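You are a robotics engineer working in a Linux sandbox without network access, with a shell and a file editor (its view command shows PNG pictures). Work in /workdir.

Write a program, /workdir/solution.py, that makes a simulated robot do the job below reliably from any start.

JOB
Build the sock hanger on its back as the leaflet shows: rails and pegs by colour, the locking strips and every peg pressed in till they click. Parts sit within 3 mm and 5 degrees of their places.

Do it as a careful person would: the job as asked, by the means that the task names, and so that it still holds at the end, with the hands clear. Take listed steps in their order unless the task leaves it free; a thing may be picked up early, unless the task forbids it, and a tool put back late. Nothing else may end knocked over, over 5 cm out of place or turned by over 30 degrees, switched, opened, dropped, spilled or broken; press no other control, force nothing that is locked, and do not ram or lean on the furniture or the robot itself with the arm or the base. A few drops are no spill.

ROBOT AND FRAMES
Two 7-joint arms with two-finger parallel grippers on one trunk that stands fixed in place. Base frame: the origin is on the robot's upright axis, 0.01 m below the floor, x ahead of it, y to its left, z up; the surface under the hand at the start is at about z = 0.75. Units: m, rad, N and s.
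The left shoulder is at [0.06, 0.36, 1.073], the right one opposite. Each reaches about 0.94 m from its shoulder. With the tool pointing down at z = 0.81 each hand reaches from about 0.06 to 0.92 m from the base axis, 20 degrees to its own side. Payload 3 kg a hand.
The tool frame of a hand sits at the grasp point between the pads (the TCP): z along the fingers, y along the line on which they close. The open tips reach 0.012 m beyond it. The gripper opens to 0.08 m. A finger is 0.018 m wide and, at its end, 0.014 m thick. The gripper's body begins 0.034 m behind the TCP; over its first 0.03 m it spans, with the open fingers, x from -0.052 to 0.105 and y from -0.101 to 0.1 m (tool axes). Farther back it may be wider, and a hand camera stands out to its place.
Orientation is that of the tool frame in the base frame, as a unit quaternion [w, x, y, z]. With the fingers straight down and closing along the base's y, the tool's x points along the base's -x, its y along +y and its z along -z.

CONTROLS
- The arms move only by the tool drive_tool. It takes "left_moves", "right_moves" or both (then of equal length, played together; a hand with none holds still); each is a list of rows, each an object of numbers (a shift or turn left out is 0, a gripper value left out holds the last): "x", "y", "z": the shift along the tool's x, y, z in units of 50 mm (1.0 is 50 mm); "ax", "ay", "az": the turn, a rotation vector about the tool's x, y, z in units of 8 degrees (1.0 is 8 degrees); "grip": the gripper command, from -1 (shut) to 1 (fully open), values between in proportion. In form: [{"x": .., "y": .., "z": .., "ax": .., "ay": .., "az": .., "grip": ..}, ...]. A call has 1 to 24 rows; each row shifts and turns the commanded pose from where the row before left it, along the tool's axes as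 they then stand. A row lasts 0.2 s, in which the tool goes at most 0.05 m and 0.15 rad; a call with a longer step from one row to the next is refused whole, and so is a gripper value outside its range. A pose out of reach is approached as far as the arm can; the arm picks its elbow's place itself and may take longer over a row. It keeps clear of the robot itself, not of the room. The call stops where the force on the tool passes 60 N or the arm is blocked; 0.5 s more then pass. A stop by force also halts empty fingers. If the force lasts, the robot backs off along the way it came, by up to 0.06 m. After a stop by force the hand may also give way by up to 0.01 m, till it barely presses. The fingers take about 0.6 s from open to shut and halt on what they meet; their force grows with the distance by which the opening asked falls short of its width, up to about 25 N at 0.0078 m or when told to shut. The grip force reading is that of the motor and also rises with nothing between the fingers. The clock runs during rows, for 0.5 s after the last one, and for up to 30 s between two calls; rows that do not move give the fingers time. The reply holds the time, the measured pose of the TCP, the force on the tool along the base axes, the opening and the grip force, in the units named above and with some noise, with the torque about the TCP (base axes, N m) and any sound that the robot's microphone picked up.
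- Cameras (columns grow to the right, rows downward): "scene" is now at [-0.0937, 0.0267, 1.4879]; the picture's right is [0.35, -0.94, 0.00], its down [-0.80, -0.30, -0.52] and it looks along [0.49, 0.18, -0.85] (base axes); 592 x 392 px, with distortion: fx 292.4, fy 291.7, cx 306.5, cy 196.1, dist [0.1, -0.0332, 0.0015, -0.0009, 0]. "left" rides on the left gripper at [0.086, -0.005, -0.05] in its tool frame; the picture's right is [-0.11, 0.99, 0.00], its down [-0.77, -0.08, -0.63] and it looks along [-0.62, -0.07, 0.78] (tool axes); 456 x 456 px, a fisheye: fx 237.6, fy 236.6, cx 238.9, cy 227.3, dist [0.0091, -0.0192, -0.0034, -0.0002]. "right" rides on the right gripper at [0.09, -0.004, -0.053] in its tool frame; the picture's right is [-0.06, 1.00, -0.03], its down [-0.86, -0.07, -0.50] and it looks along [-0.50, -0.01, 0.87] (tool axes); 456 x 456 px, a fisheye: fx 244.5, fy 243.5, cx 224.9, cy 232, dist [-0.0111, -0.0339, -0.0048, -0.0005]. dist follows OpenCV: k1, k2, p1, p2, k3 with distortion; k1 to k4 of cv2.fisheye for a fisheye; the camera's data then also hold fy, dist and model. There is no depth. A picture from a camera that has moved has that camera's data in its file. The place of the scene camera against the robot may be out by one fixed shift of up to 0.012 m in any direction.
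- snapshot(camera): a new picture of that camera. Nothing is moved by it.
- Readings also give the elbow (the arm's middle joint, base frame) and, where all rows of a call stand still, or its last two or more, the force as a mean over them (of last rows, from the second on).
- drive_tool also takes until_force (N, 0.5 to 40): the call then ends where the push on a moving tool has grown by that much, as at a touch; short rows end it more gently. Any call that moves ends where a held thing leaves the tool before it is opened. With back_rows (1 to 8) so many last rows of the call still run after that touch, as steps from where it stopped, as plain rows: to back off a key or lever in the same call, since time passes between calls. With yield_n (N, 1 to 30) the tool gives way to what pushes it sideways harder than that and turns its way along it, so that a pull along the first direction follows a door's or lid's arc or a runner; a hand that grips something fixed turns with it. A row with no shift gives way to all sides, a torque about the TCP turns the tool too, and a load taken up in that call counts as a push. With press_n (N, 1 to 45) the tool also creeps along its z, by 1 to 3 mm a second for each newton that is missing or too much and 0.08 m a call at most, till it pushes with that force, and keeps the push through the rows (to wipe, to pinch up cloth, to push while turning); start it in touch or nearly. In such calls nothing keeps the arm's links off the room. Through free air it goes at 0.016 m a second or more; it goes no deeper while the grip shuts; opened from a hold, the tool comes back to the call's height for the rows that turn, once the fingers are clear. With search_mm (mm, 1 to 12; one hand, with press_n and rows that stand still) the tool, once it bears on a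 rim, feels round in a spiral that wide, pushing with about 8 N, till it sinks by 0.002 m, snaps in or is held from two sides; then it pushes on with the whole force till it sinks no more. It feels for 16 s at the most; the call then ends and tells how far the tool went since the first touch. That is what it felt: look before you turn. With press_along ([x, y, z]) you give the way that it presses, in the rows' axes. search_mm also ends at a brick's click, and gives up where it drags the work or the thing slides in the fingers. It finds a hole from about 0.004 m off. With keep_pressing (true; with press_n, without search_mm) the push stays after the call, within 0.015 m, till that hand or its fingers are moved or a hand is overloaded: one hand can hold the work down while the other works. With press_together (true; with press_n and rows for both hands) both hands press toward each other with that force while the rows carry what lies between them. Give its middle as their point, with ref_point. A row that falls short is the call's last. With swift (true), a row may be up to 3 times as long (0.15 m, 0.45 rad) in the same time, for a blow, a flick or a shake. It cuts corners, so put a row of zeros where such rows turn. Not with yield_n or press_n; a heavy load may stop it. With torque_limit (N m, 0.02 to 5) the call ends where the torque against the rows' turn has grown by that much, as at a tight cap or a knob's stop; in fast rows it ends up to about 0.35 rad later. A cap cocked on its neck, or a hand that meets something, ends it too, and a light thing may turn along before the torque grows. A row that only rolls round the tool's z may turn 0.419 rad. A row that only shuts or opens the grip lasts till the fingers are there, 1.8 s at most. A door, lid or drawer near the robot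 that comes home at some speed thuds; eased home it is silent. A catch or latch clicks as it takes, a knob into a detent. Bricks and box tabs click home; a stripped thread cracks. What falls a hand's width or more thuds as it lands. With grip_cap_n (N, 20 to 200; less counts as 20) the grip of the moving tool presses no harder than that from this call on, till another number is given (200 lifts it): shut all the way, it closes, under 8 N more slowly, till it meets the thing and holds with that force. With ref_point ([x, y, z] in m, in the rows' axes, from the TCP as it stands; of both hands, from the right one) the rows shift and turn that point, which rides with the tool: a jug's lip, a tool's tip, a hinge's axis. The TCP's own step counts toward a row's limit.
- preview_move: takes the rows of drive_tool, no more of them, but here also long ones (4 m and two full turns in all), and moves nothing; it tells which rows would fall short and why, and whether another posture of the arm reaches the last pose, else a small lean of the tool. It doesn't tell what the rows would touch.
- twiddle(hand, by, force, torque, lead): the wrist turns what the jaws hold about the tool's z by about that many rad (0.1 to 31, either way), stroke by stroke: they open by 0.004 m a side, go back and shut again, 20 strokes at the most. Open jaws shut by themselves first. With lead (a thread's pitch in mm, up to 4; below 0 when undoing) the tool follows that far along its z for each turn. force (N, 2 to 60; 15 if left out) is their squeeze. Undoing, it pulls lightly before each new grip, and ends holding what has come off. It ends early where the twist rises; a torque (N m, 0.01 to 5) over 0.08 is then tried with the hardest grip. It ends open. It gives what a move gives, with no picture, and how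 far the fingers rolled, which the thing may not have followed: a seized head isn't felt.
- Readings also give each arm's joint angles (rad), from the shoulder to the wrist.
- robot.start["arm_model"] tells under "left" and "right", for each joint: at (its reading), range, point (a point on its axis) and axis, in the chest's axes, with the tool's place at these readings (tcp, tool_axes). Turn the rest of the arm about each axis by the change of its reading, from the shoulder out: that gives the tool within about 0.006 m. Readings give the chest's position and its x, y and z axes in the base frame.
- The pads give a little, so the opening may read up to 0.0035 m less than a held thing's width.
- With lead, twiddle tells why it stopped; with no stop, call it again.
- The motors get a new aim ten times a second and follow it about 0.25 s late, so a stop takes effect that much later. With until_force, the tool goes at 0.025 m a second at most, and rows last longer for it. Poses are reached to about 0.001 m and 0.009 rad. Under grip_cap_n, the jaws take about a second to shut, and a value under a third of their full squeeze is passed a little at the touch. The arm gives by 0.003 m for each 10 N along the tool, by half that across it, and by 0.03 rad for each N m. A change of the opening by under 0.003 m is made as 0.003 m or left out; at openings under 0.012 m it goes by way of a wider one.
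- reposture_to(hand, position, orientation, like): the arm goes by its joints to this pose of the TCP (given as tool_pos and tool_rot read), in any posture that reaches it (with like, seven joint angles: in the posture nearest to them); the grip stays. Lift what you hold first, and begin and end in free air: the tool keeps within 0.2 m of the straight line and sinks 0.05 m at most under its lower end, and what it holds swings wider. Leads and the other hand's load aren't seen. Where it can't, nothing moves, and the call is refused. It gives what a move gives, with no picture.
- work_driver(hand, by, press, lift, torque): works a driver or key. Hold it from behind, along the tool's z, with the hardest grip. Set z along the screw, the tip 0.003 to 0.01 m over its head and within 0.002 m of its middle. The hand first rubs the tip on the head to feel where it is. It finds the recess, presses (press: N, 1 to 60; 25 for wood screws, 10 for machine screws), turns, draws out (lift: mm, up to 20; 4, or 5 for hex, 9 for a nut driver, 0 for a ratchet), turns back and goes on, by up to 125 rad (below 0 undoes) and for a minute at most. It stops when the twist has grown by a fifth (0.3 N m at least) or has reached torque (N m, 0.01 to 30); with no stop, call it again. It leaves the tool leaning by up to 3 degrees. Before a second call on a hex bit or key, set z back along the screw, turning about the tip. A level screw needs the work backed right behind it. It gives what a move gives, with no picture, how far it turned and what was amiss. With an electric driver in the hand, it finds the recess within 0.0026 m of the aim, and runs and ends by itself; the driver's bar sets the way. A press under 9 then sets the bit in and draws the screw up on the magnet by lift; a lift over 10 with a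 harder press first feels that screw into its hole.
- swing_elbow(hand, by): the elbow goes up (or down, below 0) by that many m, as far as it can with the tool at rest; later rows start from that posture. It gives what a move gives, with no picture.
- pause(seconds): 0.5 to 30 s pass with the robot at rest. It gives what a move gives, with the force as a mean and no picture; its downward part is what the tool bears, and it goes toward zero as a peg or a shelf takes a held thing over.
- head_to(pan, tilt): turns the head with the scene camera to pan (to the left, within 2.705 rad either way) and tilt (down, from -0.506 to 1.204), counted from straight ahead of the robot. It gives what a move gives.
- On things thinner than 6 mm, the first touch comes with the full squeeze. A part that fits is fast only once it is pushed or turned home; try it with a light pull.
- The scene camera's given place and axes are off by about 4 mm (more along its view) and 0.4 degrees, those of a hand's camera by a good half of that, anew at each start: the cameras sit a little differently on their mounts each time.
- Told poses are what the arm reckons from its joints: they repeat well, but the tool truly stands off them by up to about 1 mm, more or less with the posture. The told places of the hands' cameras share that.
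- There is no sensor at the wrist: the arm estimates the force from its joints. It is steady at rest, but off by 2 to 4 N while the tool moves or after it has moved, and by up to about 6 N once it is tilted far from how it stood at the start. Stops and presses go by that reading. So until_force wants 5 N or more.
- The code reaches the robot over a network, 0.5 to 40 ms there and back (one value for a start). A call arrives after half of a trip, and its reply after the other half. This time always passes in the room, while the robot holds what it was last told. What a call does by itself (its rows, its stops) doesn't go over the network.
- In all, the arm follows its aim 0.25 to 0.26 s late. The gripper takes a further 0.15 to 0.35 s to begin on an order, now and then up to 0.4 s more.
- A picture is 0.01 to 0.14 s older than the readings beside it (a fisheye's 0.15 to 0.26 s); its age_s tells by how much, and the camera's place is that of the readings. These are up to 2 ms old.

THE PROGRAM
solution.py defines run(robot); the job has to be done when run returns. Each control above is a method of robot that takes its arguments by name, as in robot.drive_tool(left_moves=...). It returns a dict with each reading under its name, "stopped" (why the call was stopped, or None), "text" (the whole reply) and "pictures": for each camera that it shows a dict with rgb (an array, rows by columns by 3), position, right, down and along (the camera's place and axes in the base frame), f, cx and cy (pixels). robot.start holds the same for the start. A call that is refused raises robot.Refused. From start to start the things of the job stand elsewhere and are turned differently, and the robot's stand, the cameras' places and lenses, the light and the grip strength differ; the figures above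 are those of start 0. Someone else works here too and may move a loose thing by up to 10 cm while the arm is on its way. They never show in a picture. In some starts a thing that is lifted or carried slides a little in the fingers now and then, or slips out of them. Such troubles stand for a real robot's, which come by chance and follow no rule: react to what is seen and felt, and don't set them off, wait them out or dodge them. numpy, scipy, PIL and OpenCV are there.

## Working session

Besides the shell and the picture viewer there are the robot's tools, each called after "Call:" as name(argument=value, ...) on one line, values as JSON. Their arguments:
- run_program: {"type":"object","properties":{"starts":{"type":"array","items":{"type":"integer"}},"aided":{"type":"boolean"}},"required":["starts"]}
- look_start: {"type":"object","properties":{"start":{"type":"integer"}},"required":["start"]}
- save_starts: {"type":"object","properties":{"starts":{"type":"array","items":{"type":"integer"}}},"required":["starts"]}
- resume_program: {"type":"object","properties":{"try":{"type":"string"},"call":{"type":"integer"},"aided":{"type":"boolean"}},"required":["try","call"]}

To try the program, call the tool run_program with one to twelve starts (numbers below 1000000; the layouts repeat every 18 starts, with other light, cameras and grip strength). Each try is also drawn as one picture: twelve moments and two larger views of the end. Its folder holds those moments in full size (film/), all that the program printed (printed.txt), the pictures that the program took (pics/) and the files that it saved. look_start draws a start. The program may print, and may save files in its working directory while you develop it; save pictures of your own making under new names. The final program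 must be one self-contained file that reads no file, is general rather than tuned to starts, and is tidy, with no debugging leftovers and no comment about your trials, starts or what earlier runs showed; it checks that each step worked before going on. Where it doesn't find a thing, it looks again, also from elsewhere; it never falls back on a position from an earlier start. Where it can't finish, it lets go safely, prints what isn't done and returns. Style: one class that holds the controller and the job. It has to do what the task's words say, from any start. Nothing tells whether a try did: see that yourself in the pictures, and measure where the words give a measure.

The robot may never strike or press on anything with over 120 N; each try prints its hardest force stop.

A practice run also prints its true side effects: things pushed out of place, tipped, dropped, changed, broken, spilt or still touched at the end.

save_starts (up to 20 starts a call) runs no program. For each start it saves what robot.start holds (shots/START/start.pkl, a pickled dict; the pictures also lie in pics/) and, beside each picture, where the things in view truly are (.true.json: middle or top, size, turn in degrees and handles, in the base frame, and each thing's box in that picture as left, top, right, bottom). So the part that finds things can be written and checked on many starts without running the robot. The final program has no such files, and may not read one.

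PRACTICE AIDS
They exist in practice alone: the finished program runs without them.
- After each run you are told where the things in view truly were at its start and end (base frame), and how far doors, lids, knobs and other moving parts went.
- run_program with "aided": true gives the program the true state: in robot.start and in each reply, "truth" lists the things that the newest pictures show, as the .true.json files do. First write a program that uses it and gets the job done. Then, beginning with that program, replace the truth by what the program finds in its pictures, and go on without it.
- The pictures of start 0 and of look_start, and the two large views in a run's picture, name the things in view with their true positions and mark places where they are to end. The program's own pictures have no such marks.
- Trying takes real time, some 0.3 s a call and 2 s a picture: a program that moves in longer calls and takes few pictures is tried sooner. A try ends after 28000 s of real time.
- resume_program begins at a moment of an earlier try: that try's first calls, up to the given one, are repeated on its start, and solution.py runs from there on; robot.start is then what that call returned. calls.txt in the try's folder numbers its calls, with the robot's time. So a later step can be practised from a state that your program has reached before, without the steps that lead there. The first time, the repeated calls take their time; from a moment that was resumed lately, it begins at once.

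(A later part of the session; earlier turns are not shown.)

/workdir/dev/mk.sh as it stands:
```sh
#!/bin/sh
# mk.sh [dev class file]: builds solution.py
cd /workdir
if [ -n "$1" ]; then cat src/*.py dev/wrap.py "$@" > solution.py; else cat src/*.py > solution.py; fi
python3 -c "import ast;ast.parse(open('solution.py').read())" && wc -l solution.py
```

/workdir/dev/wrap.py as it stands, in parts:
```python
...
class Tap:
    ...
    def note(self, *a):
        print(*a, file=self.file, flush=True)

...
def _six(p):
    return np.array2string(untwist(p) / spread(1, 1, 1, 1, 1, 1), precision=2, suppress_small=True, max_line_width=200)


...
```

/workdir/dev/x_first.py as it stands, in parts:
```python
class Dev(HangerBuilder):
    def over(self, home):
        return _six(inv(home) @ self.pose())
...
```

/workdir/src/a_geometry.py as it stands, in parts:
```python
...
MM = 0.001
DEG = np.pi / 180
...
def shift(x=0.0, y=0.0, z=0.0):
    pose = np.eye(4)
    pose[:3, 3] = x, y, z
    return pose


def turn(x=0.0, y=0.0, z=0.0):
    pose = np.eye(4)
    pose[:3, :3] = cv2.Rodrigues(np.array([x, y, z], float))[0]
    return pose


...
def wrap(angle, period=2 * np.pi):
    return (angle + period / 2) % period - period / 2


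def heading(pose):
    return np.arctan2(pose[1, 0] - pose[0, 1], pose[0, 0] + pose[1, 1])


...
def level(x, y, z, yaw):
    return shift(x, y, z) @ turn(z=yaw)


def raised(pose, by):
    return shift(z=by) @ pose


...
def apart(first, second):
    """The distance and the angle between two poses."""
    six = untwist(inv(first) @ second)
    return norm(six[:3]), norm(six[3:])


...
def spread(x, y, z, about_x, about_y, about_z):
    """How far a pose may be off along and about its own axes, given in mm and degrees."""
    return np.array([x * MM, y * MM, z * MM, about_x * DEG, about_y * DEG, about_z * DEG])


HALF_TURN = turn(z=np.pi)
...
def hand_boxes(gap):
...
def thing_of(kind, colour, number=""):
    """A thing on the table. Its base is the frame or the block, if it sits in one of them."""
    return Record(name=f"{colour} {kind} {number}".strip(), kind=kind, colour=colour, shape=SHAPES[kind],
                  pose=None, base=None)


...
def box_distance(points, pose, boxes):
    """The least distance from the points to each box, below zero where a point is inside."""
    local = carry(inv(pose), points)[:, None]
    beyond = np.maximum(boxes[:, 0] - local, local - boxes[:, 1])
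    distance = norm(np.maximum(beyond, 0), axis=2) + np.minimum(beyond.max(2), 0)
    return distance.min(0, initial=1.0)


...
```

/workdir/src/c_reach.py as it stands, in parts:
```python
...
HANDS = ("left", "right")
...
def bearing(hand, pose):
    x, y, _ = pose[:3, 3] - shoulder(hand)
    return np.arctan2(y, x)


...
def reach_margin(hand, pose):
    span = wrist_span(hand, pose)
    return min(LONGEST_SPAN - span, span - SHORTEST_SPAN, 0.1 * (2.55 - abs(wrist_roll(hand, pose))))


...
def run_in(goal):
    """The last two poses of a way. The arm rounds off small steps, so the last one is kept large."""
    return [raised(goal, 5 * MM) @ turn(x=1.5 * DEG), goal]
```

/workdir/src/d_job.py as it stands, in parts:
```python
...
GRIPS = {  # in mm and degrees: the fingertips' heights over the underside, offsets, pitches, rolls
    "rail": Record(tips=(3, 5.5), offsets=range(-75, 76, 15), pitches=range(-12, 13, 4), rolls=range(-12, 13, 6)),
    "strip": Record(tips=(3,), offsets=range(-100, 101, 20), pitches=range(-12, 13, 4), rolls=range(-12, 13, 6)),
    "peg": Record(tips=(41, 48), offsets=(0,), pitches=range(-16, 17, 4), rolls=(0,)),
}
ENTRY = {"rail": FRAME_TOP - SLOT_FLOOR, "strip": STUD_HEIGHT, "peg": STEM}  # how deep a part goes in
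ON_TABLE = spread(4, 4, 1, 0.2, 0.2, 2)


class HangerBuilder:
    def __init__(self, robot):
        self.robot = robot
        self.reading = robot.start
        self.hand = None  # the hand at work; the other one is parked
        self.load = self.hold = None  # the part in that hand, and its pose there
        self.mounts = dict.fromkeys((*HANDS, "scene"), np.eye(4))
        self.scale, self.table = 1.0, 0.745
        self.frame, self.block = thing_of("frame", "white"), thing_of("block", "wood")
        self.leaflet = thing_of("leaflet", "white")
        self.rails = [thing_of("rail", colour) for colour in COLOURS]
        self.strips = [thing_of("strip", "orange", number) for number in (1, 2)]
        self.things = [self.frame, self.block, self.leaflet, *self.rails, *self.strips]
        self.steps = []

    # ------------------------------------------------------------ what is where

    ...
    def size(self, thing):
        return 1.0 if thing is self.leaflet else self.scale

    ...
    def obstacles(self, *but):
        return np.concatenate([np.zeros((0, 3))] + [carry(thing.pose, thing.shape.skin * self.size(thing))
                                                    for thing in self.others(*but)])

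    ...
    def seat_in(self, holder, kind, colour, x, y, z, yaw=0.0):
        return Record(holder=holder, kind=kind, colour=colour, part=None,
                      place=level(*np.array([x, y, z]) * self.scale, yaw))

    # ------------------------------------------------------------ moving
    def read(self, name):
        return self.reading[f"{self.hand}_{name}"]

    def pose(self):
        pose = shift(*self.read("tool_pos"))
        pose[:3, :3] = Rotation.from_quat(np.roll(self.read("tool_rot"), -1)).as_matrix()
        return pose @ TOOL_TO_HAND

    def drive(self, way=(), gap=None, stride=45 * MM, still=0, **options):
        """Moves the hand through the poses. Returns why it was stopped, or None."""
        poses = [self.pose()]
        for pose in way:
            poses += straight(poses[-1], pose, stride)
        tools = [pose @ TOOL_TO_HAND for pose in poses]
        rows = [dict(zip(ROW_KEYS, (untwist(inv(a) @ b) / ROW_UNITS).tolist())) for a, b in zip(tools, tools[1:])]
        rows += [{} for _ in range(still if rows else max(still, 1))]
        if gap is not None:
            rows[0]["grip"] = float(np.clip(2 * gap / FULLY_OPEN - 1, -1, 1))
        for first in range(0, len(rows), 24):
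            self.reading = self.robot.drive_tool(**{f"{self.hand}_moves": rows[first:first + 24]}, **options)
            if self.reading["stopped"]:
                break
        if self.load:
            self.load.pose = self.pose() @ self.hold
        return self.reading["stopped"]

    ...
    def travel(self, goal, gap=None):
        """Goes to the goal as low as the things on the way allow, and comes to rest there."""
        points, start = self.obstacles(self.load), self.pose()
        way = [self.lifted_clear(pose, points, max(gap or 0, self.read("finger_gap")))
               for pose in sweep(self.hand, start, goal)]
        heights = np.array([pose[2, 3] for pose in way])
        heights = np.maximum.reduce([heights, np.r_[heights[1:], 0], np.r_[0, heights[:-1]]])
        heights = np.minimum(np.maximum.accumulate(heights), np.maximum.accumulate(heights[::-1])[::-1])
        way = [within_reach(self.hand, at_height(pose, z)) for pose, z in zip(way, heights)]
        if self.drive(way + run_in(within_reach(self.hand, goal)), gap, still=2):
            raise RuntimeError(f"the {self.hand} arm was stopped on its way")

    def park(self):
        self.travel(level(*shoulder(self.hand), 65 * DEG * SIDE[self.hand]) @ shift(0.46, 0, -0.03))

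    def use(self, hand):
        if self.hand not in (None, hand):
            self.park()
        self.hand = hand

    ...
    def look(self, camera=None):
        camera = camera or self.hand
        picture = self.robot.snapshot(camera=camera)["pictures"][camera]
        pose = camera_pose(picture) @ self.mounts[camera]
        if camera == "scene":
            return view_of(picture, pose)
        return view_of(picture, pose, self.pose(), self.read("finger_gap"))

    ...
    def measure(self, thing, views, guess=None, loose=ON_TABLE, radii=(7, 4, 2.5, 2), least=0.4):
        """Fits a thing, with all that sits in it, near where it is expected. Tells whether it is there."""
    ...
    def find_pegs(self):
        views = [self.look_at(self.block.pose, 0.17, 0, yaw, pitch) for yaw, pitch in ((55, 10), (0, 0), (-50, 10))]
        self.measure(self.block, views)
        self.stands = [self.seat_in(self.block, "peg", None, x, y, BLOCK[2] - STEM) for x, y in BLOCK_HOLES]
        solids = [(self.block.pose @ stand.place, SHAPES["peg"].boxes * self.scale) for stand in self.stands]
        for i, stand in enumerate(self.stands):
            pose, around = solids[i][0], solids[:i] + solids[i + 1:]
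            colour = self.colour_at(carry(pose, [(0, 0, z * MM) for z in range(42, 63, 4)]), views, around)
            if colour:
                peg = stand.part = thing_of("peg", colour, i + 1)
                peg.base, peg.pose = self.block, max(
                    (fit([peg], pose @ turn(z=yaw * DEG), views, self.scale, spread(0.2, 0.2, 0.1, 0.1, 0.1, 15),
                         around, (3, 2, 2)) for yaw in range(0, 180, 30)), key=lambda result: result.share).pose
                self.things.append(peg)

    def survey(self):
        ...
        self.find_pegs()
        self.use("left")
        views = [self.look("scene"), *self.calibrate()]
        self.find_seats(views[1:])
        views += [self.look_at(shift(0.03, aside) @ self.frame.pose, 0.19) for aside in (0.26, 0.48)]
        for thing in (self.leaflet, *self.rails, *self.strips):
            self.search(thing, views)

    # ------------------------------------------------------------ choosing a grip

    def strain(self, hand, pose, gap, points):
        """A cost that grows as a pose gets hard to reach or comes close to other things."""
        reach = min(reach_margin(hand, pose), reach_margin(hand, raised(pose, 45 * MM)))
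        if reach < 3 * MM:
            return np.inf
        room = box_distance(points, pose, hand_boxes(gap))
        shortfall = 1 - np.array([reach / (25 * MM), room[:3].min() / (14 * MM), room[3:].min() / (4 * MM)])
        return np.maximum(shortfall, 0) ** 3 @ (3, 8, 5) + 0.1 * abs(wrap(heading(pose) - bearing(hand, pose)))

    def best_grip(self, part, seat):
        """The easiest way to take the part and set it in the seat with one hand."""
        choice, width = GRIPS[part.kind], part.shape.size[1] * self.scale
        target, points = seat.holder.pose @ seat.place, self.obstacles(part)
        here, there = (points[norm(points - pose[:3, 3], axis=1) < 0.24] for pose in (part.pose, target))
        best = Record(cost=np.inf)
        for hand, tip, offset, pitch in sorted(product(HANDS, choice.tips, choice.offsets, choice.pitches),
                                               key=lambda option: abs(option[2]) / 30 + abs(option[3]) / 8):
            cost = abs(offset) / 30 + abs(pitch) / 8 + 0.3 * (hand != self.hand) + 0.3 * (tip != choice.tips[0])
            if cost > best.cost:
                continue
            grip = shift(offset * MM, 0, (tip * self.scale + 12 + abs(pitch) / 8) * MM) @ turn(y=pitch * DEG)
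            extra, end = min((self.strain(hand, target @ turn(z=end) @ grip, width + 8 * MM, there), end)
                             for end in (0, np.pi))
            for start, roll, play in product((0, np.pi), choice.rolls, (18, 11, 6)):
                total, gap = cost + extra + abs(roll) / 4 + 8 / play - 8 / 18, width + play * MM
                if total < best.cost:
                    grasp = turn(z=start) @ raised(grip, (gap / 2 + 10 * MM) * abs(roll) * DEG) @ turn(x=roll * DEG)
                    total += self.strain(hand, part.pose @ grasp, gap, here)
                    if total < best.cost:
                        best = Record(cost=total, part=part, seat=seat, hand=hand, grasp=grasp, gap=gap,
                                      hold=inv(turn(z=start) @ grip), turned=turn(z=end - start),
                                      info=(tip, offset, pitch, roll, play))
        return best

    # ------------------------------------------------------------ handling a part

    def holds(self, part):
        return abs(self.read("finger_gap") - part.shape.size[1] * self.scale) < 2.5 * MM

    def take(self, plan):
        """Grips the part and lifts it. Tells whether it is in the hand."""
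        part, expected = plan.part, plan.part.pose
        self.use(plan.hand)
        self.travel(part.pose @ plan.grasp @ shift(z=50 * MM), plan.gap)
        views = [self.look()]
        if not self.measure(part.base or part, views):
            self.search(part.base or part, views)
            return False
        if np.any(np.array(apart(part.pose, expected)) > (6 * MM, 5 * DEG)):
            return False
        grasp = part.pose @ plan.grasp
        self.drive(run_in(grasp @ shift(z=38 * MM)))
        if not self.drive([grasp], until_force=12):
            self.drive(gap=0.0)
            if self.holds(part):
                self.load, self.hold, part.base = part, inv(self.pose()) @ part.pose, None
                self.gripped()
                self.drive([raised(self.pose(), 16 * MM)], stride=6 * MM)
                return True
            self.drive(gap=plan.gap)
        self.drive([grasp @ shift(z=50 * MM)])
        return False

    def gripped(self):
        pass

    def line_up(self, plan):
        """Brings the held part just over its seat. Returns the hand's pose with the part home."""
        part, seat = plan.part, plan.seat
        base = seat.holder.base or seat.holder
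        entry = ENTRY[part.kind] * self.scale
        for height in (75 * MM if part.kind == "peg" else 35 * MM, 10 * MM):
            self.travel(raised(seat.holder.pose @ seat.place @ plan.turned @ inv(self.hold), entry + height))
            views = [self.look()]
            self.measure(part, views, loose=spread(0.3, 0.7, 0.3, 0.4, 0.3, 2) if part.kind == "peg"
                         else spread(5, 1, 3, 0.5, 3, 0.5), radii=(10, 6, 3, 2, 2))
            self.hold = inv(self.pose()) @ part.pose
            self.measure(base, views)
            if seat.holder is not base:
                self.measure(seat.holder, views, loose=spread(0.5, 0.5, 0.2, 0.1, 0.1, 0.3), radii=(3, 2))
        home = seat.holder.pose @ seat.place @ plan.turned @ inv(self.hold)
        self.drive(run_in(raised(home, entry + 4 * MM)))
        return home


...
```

```bash
cd /workdir && python3 - <<'E'
s=open('src/d_job.py').read()
i=s.index("    # ------------------------------------------------------------ choosing a grip")
head=s[:i]
head=head.replace('''ON_TABLE = spread(4, 4, 1, 0.2, 0.2, 2)
''','''ON_TABLE = spread(4, 4, 1, 0.2, 0.2, 2)
LIGHT_PUSH, FIRM_PUSH = 14, 46
AWKWARD = 9  # the cost of a grip beyond which a detour is better
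''')
head=head.replace('''        self.steps = []

''','''        self.steps, self.stands = [], []  # the seats step by step, and the holes of the block
        self.clicked = False

''',1)
head=head.replace('''            if self.reading["stopped"]:
                break
''','''            self.clicked |= any(sound in str(self.reading.get("heard")) for sound in ("snap", "click"))
            if self.reading["stopped"]:
                break
''')
head=head.replace('''        return Record(holder=holder, kind=kind, colour=colour, part=None,
                      place=level(*np.array([x, y, z]) * self.scale, yaw))
''','''        return Record(name=f"{holder.name} {x} {y}", holder=holder, kind=kind, colour=colour,
                      place=level(*np.array([x, y, z]) * self.scale, yaw))

    def free(self, seats):
        return [seat for seat in seats if all(thing.seat is not seat for thing in self.things)]
''')
head=head.replace('''                peg = stand.part = thing_of("peg", colour, i + 1)
                peg.base, peg.pose = self.block, max(''','''                peg = thing_of("peg", colour, i + 1)
                peg.base, peg.seat, peg.pose = self.block, stand, max(''')
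head=head.replace('''        heights = np.array([pose[2, 3] for pose in way])
''','''        heights = np.array([max(pose[2, 3], 0 if self.load else self.table + 0.11) for pose in way])
''')
tail='''    # ------------------------------------------------------------ choosing a grip

    def strain(self, hand, pose, gap, points):
        """A cost that grows as a pose gets hard to reach or comes close to other things."""
        reach = min(reach_margin(hand, pose), reach_margin(hand, raised(pose, 45 * MM)))
        if reach < 3 * MM:
            return np.inf
        room = box_distance(points, pose, hand_boxes(gap))
        shortfall = 1 - np.array([reach / (25 * MM), room[:3].min() / (14 * MM), room[3:].min() / (4 * MM)])
        return np.maximum(shortfall, 0) ** 3 @ (3, 8, 5) + 0.1 * abs(wrap(heading(pose) - bearing(hand, pose)))

    def best_grip(self, part, seat, source=None):
        """The easiest way to take the part and set it in the seat with one hand."""
        choice, width = GRIPS[part.kind], self.width(part)
        source, target = part.pose if source is None else source, seat.holder.pose @ seat.place
        points = self.obstacles(part)
        here, there = (points[norm(points - pose[:3, 3], axis=1) < 0.24] for pose in (source, target))
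        best = Record(cost=np.inf)
        for hand, tip, offset, pitch in sorted(product(HANDS, choice.tips, choice.offsets, choice.pitches),
                                               key=lambda option: abs(option[2]) / 30 + abs(option[3]) / 8):
            cost = abs(offset) / 30 + abs(pitch) / 8 + 0.3 * (hand != self.hand) + 0.3 * (tip != choice.tips[0])
            if cost > best.cost:
                continue
            grip = shift(offset * MM, 0, (tip * self.scale + 12 + abs(pitch) / 8) * MM) @ turn(y=pitch * DEG)
            extra, end = min((self.strain(hand, target @ turn(z=end) @ grip, width + 8 * MM, there), end)
                             for end in (0, np.pi))
            for start, roll, play in product((0, np.pi), choice.rolls, (18, 11, 6)):
                total, gap = cost + extra + abs(roll) / 4 + 8 / play - 8 / 18, width + play * MM
                if total < best.cost:
                    grasp = turn(z=start) @ raised(grip, (gap / 2 + 10 * MM) * abs(roll) * DEG) @ turn(x=roll * DEG)
                    total += self.strain(hand, source @ grasp, gap, here)
                    if total < best.cost:
                        best = Record(cost=total, seat=seat, hand=hand, grasp=grasp, gap=gap,
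                                      turned=turn(z=end - start))
        return best

    def direct_plan(self, part, seats, source=None):
        return cheapest(self.best_grip(part, seat, source) for seat in seats)

    def plan_for(self, part, seats):
        """The next move of a part. A peg may have to be stood where the other hand can take it over."""
        plans = [self.direct_plan(part, seats)]
        if part.kind == "peg" and plans[0].cost > AWKWARD:
            for stand in self.free(sum(self.steps[2:], self.stands)):
                plans.append(self.best_grip(part, stand))
                if plans[-1].cost < plans[0].cost:
                    plans[-1].cost += (self.direct_plan(part, seats, stand.holder.pose @ stand.place).cost
                                       + 2 + 3 * (stand.colour not in (None, part.colour)))
        if cheapest(plans).cost == np.inf:
            raise RuntimeError(f"the {part.name} is out of reach")
        return cheapest(plans)

    def onward_plan(self, seats):
        """The easiest of the seats for the part as it is held now."""
        points, gap = self.obstacles(self.load), self.width(self.load) + 8 * MM
        return cheapest(
            Record(cost=self.strain(self.hand, seat.holder.pose @ seat.place @ turned @ inv(self.hold), gap, points),
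                   seat=seat, turned=turned) for seat, turned in product(seats, (np.eye(4), HALF_TURN)))

    # ------------------------------------------------------------ handling a part

    def width(self, part):
        return part.shape.size[1] * self.scale

    def holds(self, part):
        return abs(self.read("finger_gap") - self.width(part)) < 2.5 * MM

    def take(self, part, plan):
        """Grips the part and lifts it. Tells whether it is in the hand."""
        expected = part.pose
        self.use(plan.hand)
        self.travel(part.pose @ plan.grasp @ shift(z=50 * MM), plan.gap)
        views = [self.look()]
        if not self.measure(part.base or part, views):
            self.search(part.base or part, views)
            return False
        if np.any(np.array(apart(part.pose, expected)) > (6 * MM, 5 * DEG)):
            return False
        grasp = part.pose @ plan.grasp
        self.drive(run_in(grasp @ shift(z=38 * MM)))
        if not self.drive([grasp], until_force=12):
            self.drive(gap=0.0)
            if self.holds(part):
                self.load, self.hold, part.base, part.seat = part, inv(self.pose()) @ part.pose, None, None
                self.drive([raised(self.pose(), 16 * MM)], stride=6 * MM)
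                return True
            self.drive(gap=plan.gap)
        self.drive([grasp @ shift(z=50 * MM)])
        return False

    def line_up(self, part, plan, heights):
        """Brings the held part just over its seat. Returns the hand's pose with the part home."""
        seat, entry = plan.seat, ENTRY[part.kind] * self.scale
        base = seat.holder.base or seat.holder
        for height in heights:
            self.travel(raised(seat.holder.pose @ seat.place @ plan.turned @ inv(self.hold), entry + height))
            if not self.holds(part):
                return None
            views = [self.look()]
            self.measure(part, views, loose=spread(0.3, 0.7, 0.3, 0.4, 0.3, 2) if part.kind == "peg"
                         else spread(5, 1, 3, 0.5, 3, 0.5), radii=(10, 6, 3, 2, 2))
            self.hold = inv(self.pose()) @ part.pose
            if not self.measure(base, views):
                self.search(base, views)
                return self.line_up(part, plan, heights)
            if seat.holder is not base:
                self.measure(seat.holder, views, loose=spread(0.5, 0.5, 0.2, 0.1, 0.1, 0.3), radii=(3, 2))
        home = seat.holder.pose @ seat.place @ plan.turned @ inv(self.hold)
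        self.drive(run_in(raised(home, entry + 4 * MM)))
        return home

    def push_in(self, part, home):
        """Lowers the part and pushes it straight in, then takes the push off. Returns how high it stayed.

        The arm gives way sideways under load, so every step also steers it back over the seat.
        """
        self.clicked = False
        self.drive([raised(home, -2 * MM)], until_force=7)
        aim, limit = self.pose(), FIRM_PUSH if part.kind == "strip" else LIGHT_PUSH
        for _ in range(30):
            height, push = self.pose()[2, 3] - home[2, 3], self.read("wrist_force")[2]
            if part.kind == "peg" and height > 3.5 * MM and push > 7:
                limit = FIRM_PUSH
            if self.clicked or push > limit or height < -8 * MM:
                break
            goal = raised(home, height - 2.5 * MM)
            aim = goal @ inv(self.pose()) @ aim
            self.drive([goal], still=1)
        self.drive([self.pose() @ inv(aim) @ self.pose()], stride=6 * MM)
        return self.pose()[2, 3] - home[2, 3]

    def leave(self, part, plan):
        """Lets go of the part in its seat and draws the hand back."""
        part.seat, part.base, self.load = plan.seat, plan.seat.holder.base or plan.seat.holder, None
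        part.pose = plan.seat.holder.pose @ plan.seat.place @ plan.turned
        self.drive(gap=self.width(part) + 8 * MM)
        self.drive([self.pose() @ shift(z=50 * MM)], stride=20 * MM, still=2)

    def lies_flush(self, rail):
        views, place = [self.look()], inv(self.frame.pose) @ rail.pose
        seen = self.measure(self.frame, views) and self.measure(rail, views, loose=spread(2, 1, 4, 1, 3, 1))
        return seen and np.all(np.array(apart(self.frame.pose @ place, rail.pose)) < (2.5 * MM, 2 * DEG))

    def find_again(self, part):
        raise RuntimeError(f"the {part.name} is lost")

    def install(self, part, seats):
        """Puts a part into one of the seats. Where it sits loose without a click, the next seat is tried."""
        untried = list(seats)
        for _ in range(14):
            heights = (10 * MM,)
            if not self.load:
                plan = self.plan_for(part, untried)
                if not self.take(part, plan):
                    continue
                heights = (75 * MM if part.kind == "peg" else 35 * MM, *heights)
            home = self.line_up(part, plan, heights)
            inside = home is not None and self.push_in(part, home) < 3 * MM
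            if not self.holds(part):
                self.find_again(part)
            elif self.clicked or (inside and part.kind == "rail"):
                self.leave(part, plan)
                part.done = part.kind != "rail" or self.lies_flush(part)
                if part.done:
                    return
                self.find_again(part)
            else:
                if inside:
                    untried = [seat for seat in untried if seat is not plan.seat] or list(seats)
                onward = self.onward_plan(untried) if inside else plan
                if inside and onward.cost > AWKWARD / 3:
                    self.leave(part, plan)
                else:
                    self.drive([raised(home, ENTRY[part.kind] + 8 * MM)], stride=6 * MM)
                    plan = onward
        raise RuntimeError(f"the {part.name} won't go home")

    def build(self):
        self.survey()
        for step in self.steps:
            while self.free(step):
                choices = [(part, [seat for seat in self.free(step) if (seat.kind, seat.colour) == (part.kind, part.colour)])
                           for part in self.things if not part.done]
                self.install(*min((choice for choice in choices if choice[1]), key=lambda choice: self.direct_plan(*choice).cost))
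        self.park()


def cheapest(plans):
    return min(plans, key=lambda plan: plan.cost)


def run(robot):
    HangerBuilder(robot).build()
'''
open('src/d_job.py','w').write(head+tail)
g=open('src/a_geometry.py').read()
g=g.replace("pose=None, base=None)","pose=None, base=None, seat=None, done=False)")
open('src/a_geometry.py','w').write(g)
E
cat > dev/x_log.py <<'E'


class Dev(HangerBuilder):
    def build(self):
        self.log = []
        try:
            super().build()
        finally:
            print(''.join(self.log))
    def install(self, part, seats):
        TAP.note('==', part.name); self.log.append(' ' + part.colour[0] + part.kind[0].upper())
        super().install(part, seats)
    def take(self, part, plan):
        TAP.note('-- take', part.name, plan.hand, '%.2f' % plan.cost, _six(plan.grasp), 'gap %.1f' % (plan.gap * 1000), 'to', plan.seat.name); TAP.tag = 'take ' + part.name
        r = super().take(part, plan)
        self.log.append(plan.hand[0] if r else '?')
        return r
    def line_up(self, part, plan, *a):
        TAP.tag = 'line ' + part.name
        h0 = self.hold
        r = super().line_up(part, plan, *a)
        TAP.note('   hold changed', _six(inv(h0) @ self.hold), '' if r is None else 'over ' + _six(inv(r) @ self.pose()))
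        return r
    def push_in(self, part, home):
        r = super().push_in(part, home); TAP.tag = 'after ' + part.name
        TAP.note('   pushed', part.name, '%.1f' % (r * 1000), self.clicked)
        self.log.append('!' if self.clicked else '.' if r < .003 else '^')
        return r
    def search(self, thing, views):
        TAP.note('-- search', thing.name)
        if len(self.log): self.log.append('(search %s)' % thing.name)
        return super().search(thing, views)
    def find_again(self, part):
        TAP.note('-- LOST', part.name); self.log.append('(LOST@%d)' % TAP.n); TAP.tag = 'lost ' + part.name
        self.look(); self.look('scene')
        return super().find_again(part)
E
sh dev/mk.sh dev/x_log.py
```

```text
1140 solution.py
```

Call:
run_program(starts=[31,33,34,35], aided=true)

```text
start 31: the program ran to its end; ended at 748 s after 583 calls; force stops 0; side effects: none; picture: runs/015_start31/film.png
truly, at the start (base frame, m): hanger frame middle [0.566, 0.119, 0.743], turned -84.0 degrees; blue rail middle [0.658, 0.395, 0.737], turned 89.0 degrees; yellow rail middle [0.499, 0.303, 0.737], turned 117.0 degrees; green rail middle [0.402, 0.101, 0.737], turned 2.0 degrees; pink rail middle [0.718, 0.153, 0.737], turned 164.0 degrees; blue swivel peg middle [0.653, -0.112, 0.771], turned 102.0 degrees; blue swivel peg middle [0.644, -0.158, 0.771], turned -97.0 degrees; blue swivel peg middle [0.584, -0.194, 0.771], turned 130.0 degrees; yellow swivel peg middle [0.694, -0.168, 0.771], turned 25.0 degrees; yellow swivel peg middle [0.661, -0.066, 0.771], turned -92.0 degrees; yellow swivel peg middle [0.611, -0.056, 0.771], turned 101.0 degrees; green swivel peg middle [0.686, -0.214, 0.771], turned -55.0 degrees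; green swivel peg middle [0.593, -0.148, 0.771], turned 54.0 degrees; green swivel peg middle [0.635, -0.204, 0.771], turned -13.0 degrees; pink swivel peg middle [0.712, -0.075, 0.771], turned -3.0 degrees; pink swivel peg middle [0.602, -0.102, 0.771], turned 30.0 degrees
truly, at the end (base frame, m): hanger frame middle [0.564, 0.115, 0.743], turned -84.0 degrees; blue rail middle [0.555, 0.216, 0.745], turned 96.0 degrees; yellow rail middle [0.561, 0.149, 0.745], turned 96.0 degrees; green rail middle [0.568, 0.081, 0.745], turned 96.0 degrees; pink rail middle [0.574, 0.015, 0.745], turned -84.0 degrees; blue swivel peg middle [0.603, 0.221, 0.776], turned 96.0 degrees; blue swivel peg middle [0.555, 0.216, 0.776], turned -85.0 degrees; blue swivel peg middle [0.506, 0.211, 0.776], turned 97.0 degrees; yellow swivel peg middle [0.61, 0.154, 0.776], turned 96.0 degrees; yellow swivel peg middle [0.561, 0.149, 0.776], turned -84.0 degrees; yellow swivel peg middle [0.512, 0.144, 0.776], turned 96.0 degrees; green swivel peg middle [0.616, 0.086, 0.776], turned -85.0 degrees; green swivel peg middle [0.568, 0.081, 0.776], turned 96.0 degrees; green swivel peg middle [0.519, 0.076, 0.777], turned -85.0 degrees; pink swivel peg middle [0.526, 0.01, 0.776], turned -85.0 degrees; pink swivel peg middle [0.574, 0.015, 0.776], turned 96.0 degrees
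 yRl. gRl. bRl. pRl^^^^^^^^^^. oSl! oSl! bPl..! bPl.! bPl! yPl.! yPl.! yPr! gPr! gPr.! gPr! pPr..! pPr! pPr!

start 33: the program ran to its end; ended at 176 s after 79 calls; force stops 0; side effects: none; picture: runs/015_start33/film.png
truly, at the start (base frame, m): hanger frame middle [0.599, 0.264, 0.751], turned -88.0 degrees; blue rail middle [0.555, 0.451, 0.744], turned 82.0 degrees; yellow rail middle [0.437, 0.175, 0.744], turned 12.0 degrees; green rail middle [0.526, 0.57, 0.744], turned 102.0 degrees; pink rail middle [0.445, 0.489, 0.744], turned -68.0 degrees; blue swivel peg middle [0.66, -0.132, 0.779], turned 6.0 degrees; blue swivel peg middle [0.553, -0.153, 0.779], turned -180.0 degrees; blue swivel peg middle [0.65, -0.084, 0.779], turned -179.0 degrees; yellow swivel peg middle [0.578, 0.002, 0.779], turned -81.0 degrees; yellow swivel peg middle [0.544, -0.105, 0.779], turned 42.0 degrees; yellow swivel peg middle [0.607, -0.142, 0.779], turned 43.0 degrees; green swivel peg middle [0.534, -0.056, 0.779], turned -168.0 degrees; green swivel peg middle [0.64, -0.035, 0.779], turned -129.0 degrees; green swivel peg middle [0.525, -0.008, 0.779], turned -135.0 degrees; pink swivel peg middle [0.631, 0.013, 0.779], turned -67.0 degrees; pink swivel peg middle [0.587, -0.046, 0.779], turned -11.0 degrees
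truly, at the end (base frame, m): hanger frame middle [0.599, 0.264, 0.751], turned -88.0 degrees; blue rail middle [0.555, 0.451, 0.744], turned 82.0 degrees; yellow rail middle [0.437, 0.175, 0.744], turned 12.0 degrees; green rail middle [0.526, 0.57, 0.744], turned 102.0 degrees; pink rail middle [0.445, 0.489, 0.744], turned -68.0 degrees; blue swivel peg middle [0.66, -0.132, 0.779], turned 6.0 degrees; blue swivel peg middle [0.553, -0.153, 0.779], turned -180.0 degrees; blue swivel peg middle [0.65, -0.084, 0.779], turned -179.0 degrees; yellow swivel peg middle [0.578, 0.002, 0.779], turned -81.0 degrees; yellow swivel peg middle [0.544, -0.105, 0.779], turned 42.0 degrees; yellow swivel peg middle [0.607, -0.142, 0.779], turned 43.0 degrees; green swivel peg middle [0.534, -0.056, 0.779], turned -168.0 degrees; green swivel peg middle [0.64, -0.035, 0.779], turned -129.0 degrees; green swivel peg middle [0.525, -0.008, 0.779], turned -135.0 degrees; pink swivel peg middle [0.631, 0.013, 0.779], turned -67.0 degrees; pink swivel peg middle [0.587, -0.046, 0.779], turned -11.0 degrees

Traceback (most recent call last):
  File "solution.py", line 1098, in run
    job.build()
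    ~~~~~~~~~^^
  File "solution.py", line 1111, in build
    super().build()
    ~~~~~~~~~~~~~^^
  File "solution.py", line 1021, in build
    self.survey()
    ~~~~~~~~~~~^^
  File "solution.py", line 841, in survey
    self.search(thing, views)
    ~~~~~~~~~~~^^^^^^^^^^^^^^
  File "solution.py", line 1136, in search
    return super().search(thing, views)
           ~~~~~~~~~~~~~~^^^^^^^^^^^^^^
  File "solution.py", line 753, in search
    raise RuntimeError(f"the {thing.name} is nowhere to be seen")
RuntimeError: the orange strip 1 is nowhere to be seen

start 34: the program ran to its end; ended at 473 s after 302 calls; force stops 0; side effects: none; picture: runs/015_start34/film.png
truly, at the start (base frame, m): hanger frame middle [0.484, 0.161, 0.762], turned -81.0 degrees; blue rail middle [0.484, 0.542, 0.755], turned -79.0 degrees; yellow rail middle [0.468, 0.372, 0.755], turned -104.0 degrees; green rail middle [0.42, 0.454, 0.755], turned -93.0 degrees; pink rail middle [0.458, 0.685, 0.755], turned -151.0 degrees; blue swivel peg middle [0.573, -0.063, 0.792], turned 113.0 degrees; blue swivel peg middle [0.466, -0.107, 0.792], turned -100.0 degrees; blue swivel peg middle [0.525, -0.252, 0.792], turned 26.0 degrees; yellow swivel peg middle [0.612, -0.16, 0.792], turned -133.0 degrees; yellow swivel peg middle [0.486, -0.155, 0.792], turned 94.0 degrees; yellow swivel peg middle [0.519, -0.085, 0.792], turned -46.0 degrees; green swivel peg middle [0.539, -0.133, 0.792], turned 32.0 degrees; green swivel peg middle [0.578, -0.23, 0.792], turned -140.0 degrees; green swivel peg middle [0.505, -0.203, 0.792], turned -30.0 degrees; pink swivel peg middle [0.631, -0.208, 0.792], turned -70.0 degrees; pink swivel peg middle [0.559, -0.182, 0.792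], turned -24.0 degrees
truly, at the end (base frame, m): hanger frame middle [0.485, 0.161, 0.762], turned -81.0 degrees; blue rail middle [0.467, 0.273, 0.763], turned -81.0 degrees; yellow rail middle [0.479, 0.198, 0.763], turned -81.0 degrees; green rail middle [0.492, 0.124, 0.763], turned -81.0 degrees; pink rail middle [0.504, 0.05, 0.763], turned 99.0 degrees; blue swivel peg middle [0.573, -0.063, 0.792], turned 113.0 degrees; blue swivel peg middle [0.466, -0.107, 0.792], turned -100.0 degrees; blue swivel peg middle [0.525, -0.252, 0.792], turned 26.0 degrees; yellow swivel peg middle [0.612, -0.16, 0.792], turned -133.0 degrees; yellow swivel peg middle [0.486, -0.155, 0.792], turned 94.0 degrees; yellow swivel peg middle [0.519, -0.085, 0.792], turned -46.0 degrees; green swivel peg middle [0.539, -0.133, 0.792], turned 32.0 degrees; green swivel peg middle [0.578, -0.23, 0.792], turned -140.0 degrees; green swivel peg middle [0.505, -0.203, 0.792], turned -30.0 degrees; pink swivel peg middle [0.631, -0.208, 0.792], turned -70.0 degrees; pink swivel peg middle [0.559, -0.182, 0.792], turned -24.0 degrees
 yRl. gRl. bRl. pRl. oSl! oSl(search white frame)(search white frame)(search white frame)(search white frame)(search white frame)(search white frame)(search white frame)(search white frame)(search white frame)(search white frame)(search white frame)(search white frame)(search white frame)(search white frame)! bP(search wood block)
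Traceback (most recent call last):
  File "solution.py", line 1098, in run
    job.build()
    ~~~~~~~~~^^
  File "solution.py", line 1111, in build
    super().build()
    ~~~~~~~~~~~~~^^
  File "solution.py", line 1026, in build
    self.install(*min((choice for choice in choices if choice[1]), key=lambda choice: self.direct_plan(*choice).cost))
    ~~~~~~~~~~~~^^^^^^^^^^^^^^^^^^^^^^^^^^^^^^^^^^^^^^^^^^^^^^^^^^^^^^^^^^^^^^^^^^^^^^^^^^^^^^^^^^^^^^^^^^^^^^^^^^^^^^
  File "solution.py", line 1116, in install
    super().install(part, seats)
    ~~~~~~~~~~~~~~~^^^^^^^^^^^^^
  File "solution.py", line 996, in install
    if not self.take(part, plan):
           ~~~~~~~~~^^^^^^^^^^^^
  File "solution.py", line 1119, in take
    r = super().take(part, plan)
  File "solution.py", line 917, in take
    self.search(part.base or part, views)
    ~~~~~~~~~~~^^^^^^^^^^^^^^^^^^^^^^^^^^
  File "solution.py", line 1136, in search
    return super().search(thing, views)
           ~~~~~~~~~~~~~~^^^^^^^^^^^^^^
  File "solution.py", line 753, in search
    raise RuntimeError(f"the {thing.name} is nowhere to be seen")
RuntimeError: the wood block is nowhere to be seen

start 35: the program ran to its end; ended at 629 s after 467 calls; force stops 0; side effects: none; picture: runs/015_start35/film.png
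truly, at the start (base frame, m): hanger frame middle [0.508, -0.003, 0.756], turned -93.0 degrees; blue rail middle [0.368, 0.108, 0.749], turned -10.0 degrees; yellow rail middle [0.513, 0.476, 0.749], turned -138.0 degrees; green rail middle [0.578, 0.203, 0.749], turned -75.0 degrees; pink rail middle [0.659, -0.034, 0.749], turned 5.0 degrees; blue swivel peg middle [0.449, -0.295, 0.785], turned -104.0 degrees; blue swivel peg middle [0.43, -0.249, 0.785], turned -14.0 degrees; blue swivel peg middle [0.481, -0.228, 0.785], turned -113.0 degrees; yellow swivel peg middle [0.5, -0.274, 0.785], turned -47.0 degrees; yellow swivel peg middle [0.55, -0.253, 0.785], turned 2.0 degrees; yellow swivel peg middle [0.469, -0.341, 0.785], turned -153.0 degrees; green swivel peg middle [0.519, -0.32, 0.785], turned 124.0 degrees; green swivel peg middle [0.531, -0.207, 0.785], turned -102.0 degrees; green swivel peg middle [0.57, -0.299, 0.785], turned 43.0 degrees; pink swivel peg middle [0.589, -0.345, 0.785], turned -105.0 degrees; pink swivel peg middle [0.488, -0.387, 0.785], turned -114.0 degrees
truly, at the end (base frame, m): hanger frame middle [0.504, 0.0, 0.756], turned -93.0 degrees; blue rail middle [0.51, 0.108, 0.757], turned 87.0 degrees; yellow rail middle [0.506, 0.035, 0.757], turned -93.0 degrees; green rail middle [0.502, -0.036, 0.757], turned -93.0 degrees; pink rail middle [0.498, -0.108, 0.757], turned 87.0 degrees; blue swivel peg middle [0.562, 0.105, 0.791], turned -93.0 degrees; blue swivel peg middle [0.51, 0.108, 0.79], turned 88.0 degrees; blue swivel peg middle [0.458, 0.11, 0.79], turned -93.0 degrees; yellow swivel peg middle [0.454, 0.038, 0.791], turned -94.0 degrees; yellow swivel peg middle [0.506, 0.035, 0.79], turned 87.0 degrees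; yellow swivel peg middle [0.557, 0.032, 0.79], turned -94.0 degrees; green swivel peg middle [0.45, -0.033, 0.79], turned 87.0 degrees; green swivel peg middle [0.502, -0.036, 0.79], turned -93.0 degrees; green swivel peg middle [0.554, -0.038, 0.791], turned 87.0 degrees; pink swivel peg middle [0.547, -0.111, 0.791], turned -93.0 degrees; pink swivel peg middle [0.498, -0.108, 0.79], turned -93.0 degrees
 gRl. yRl. bRl. pRl^. oSl! oSl! bPl..! bPl! bPl! yPl.! yPr! yPr! gPr.! gPr! gPr! pPr! pPr! pPr!
```

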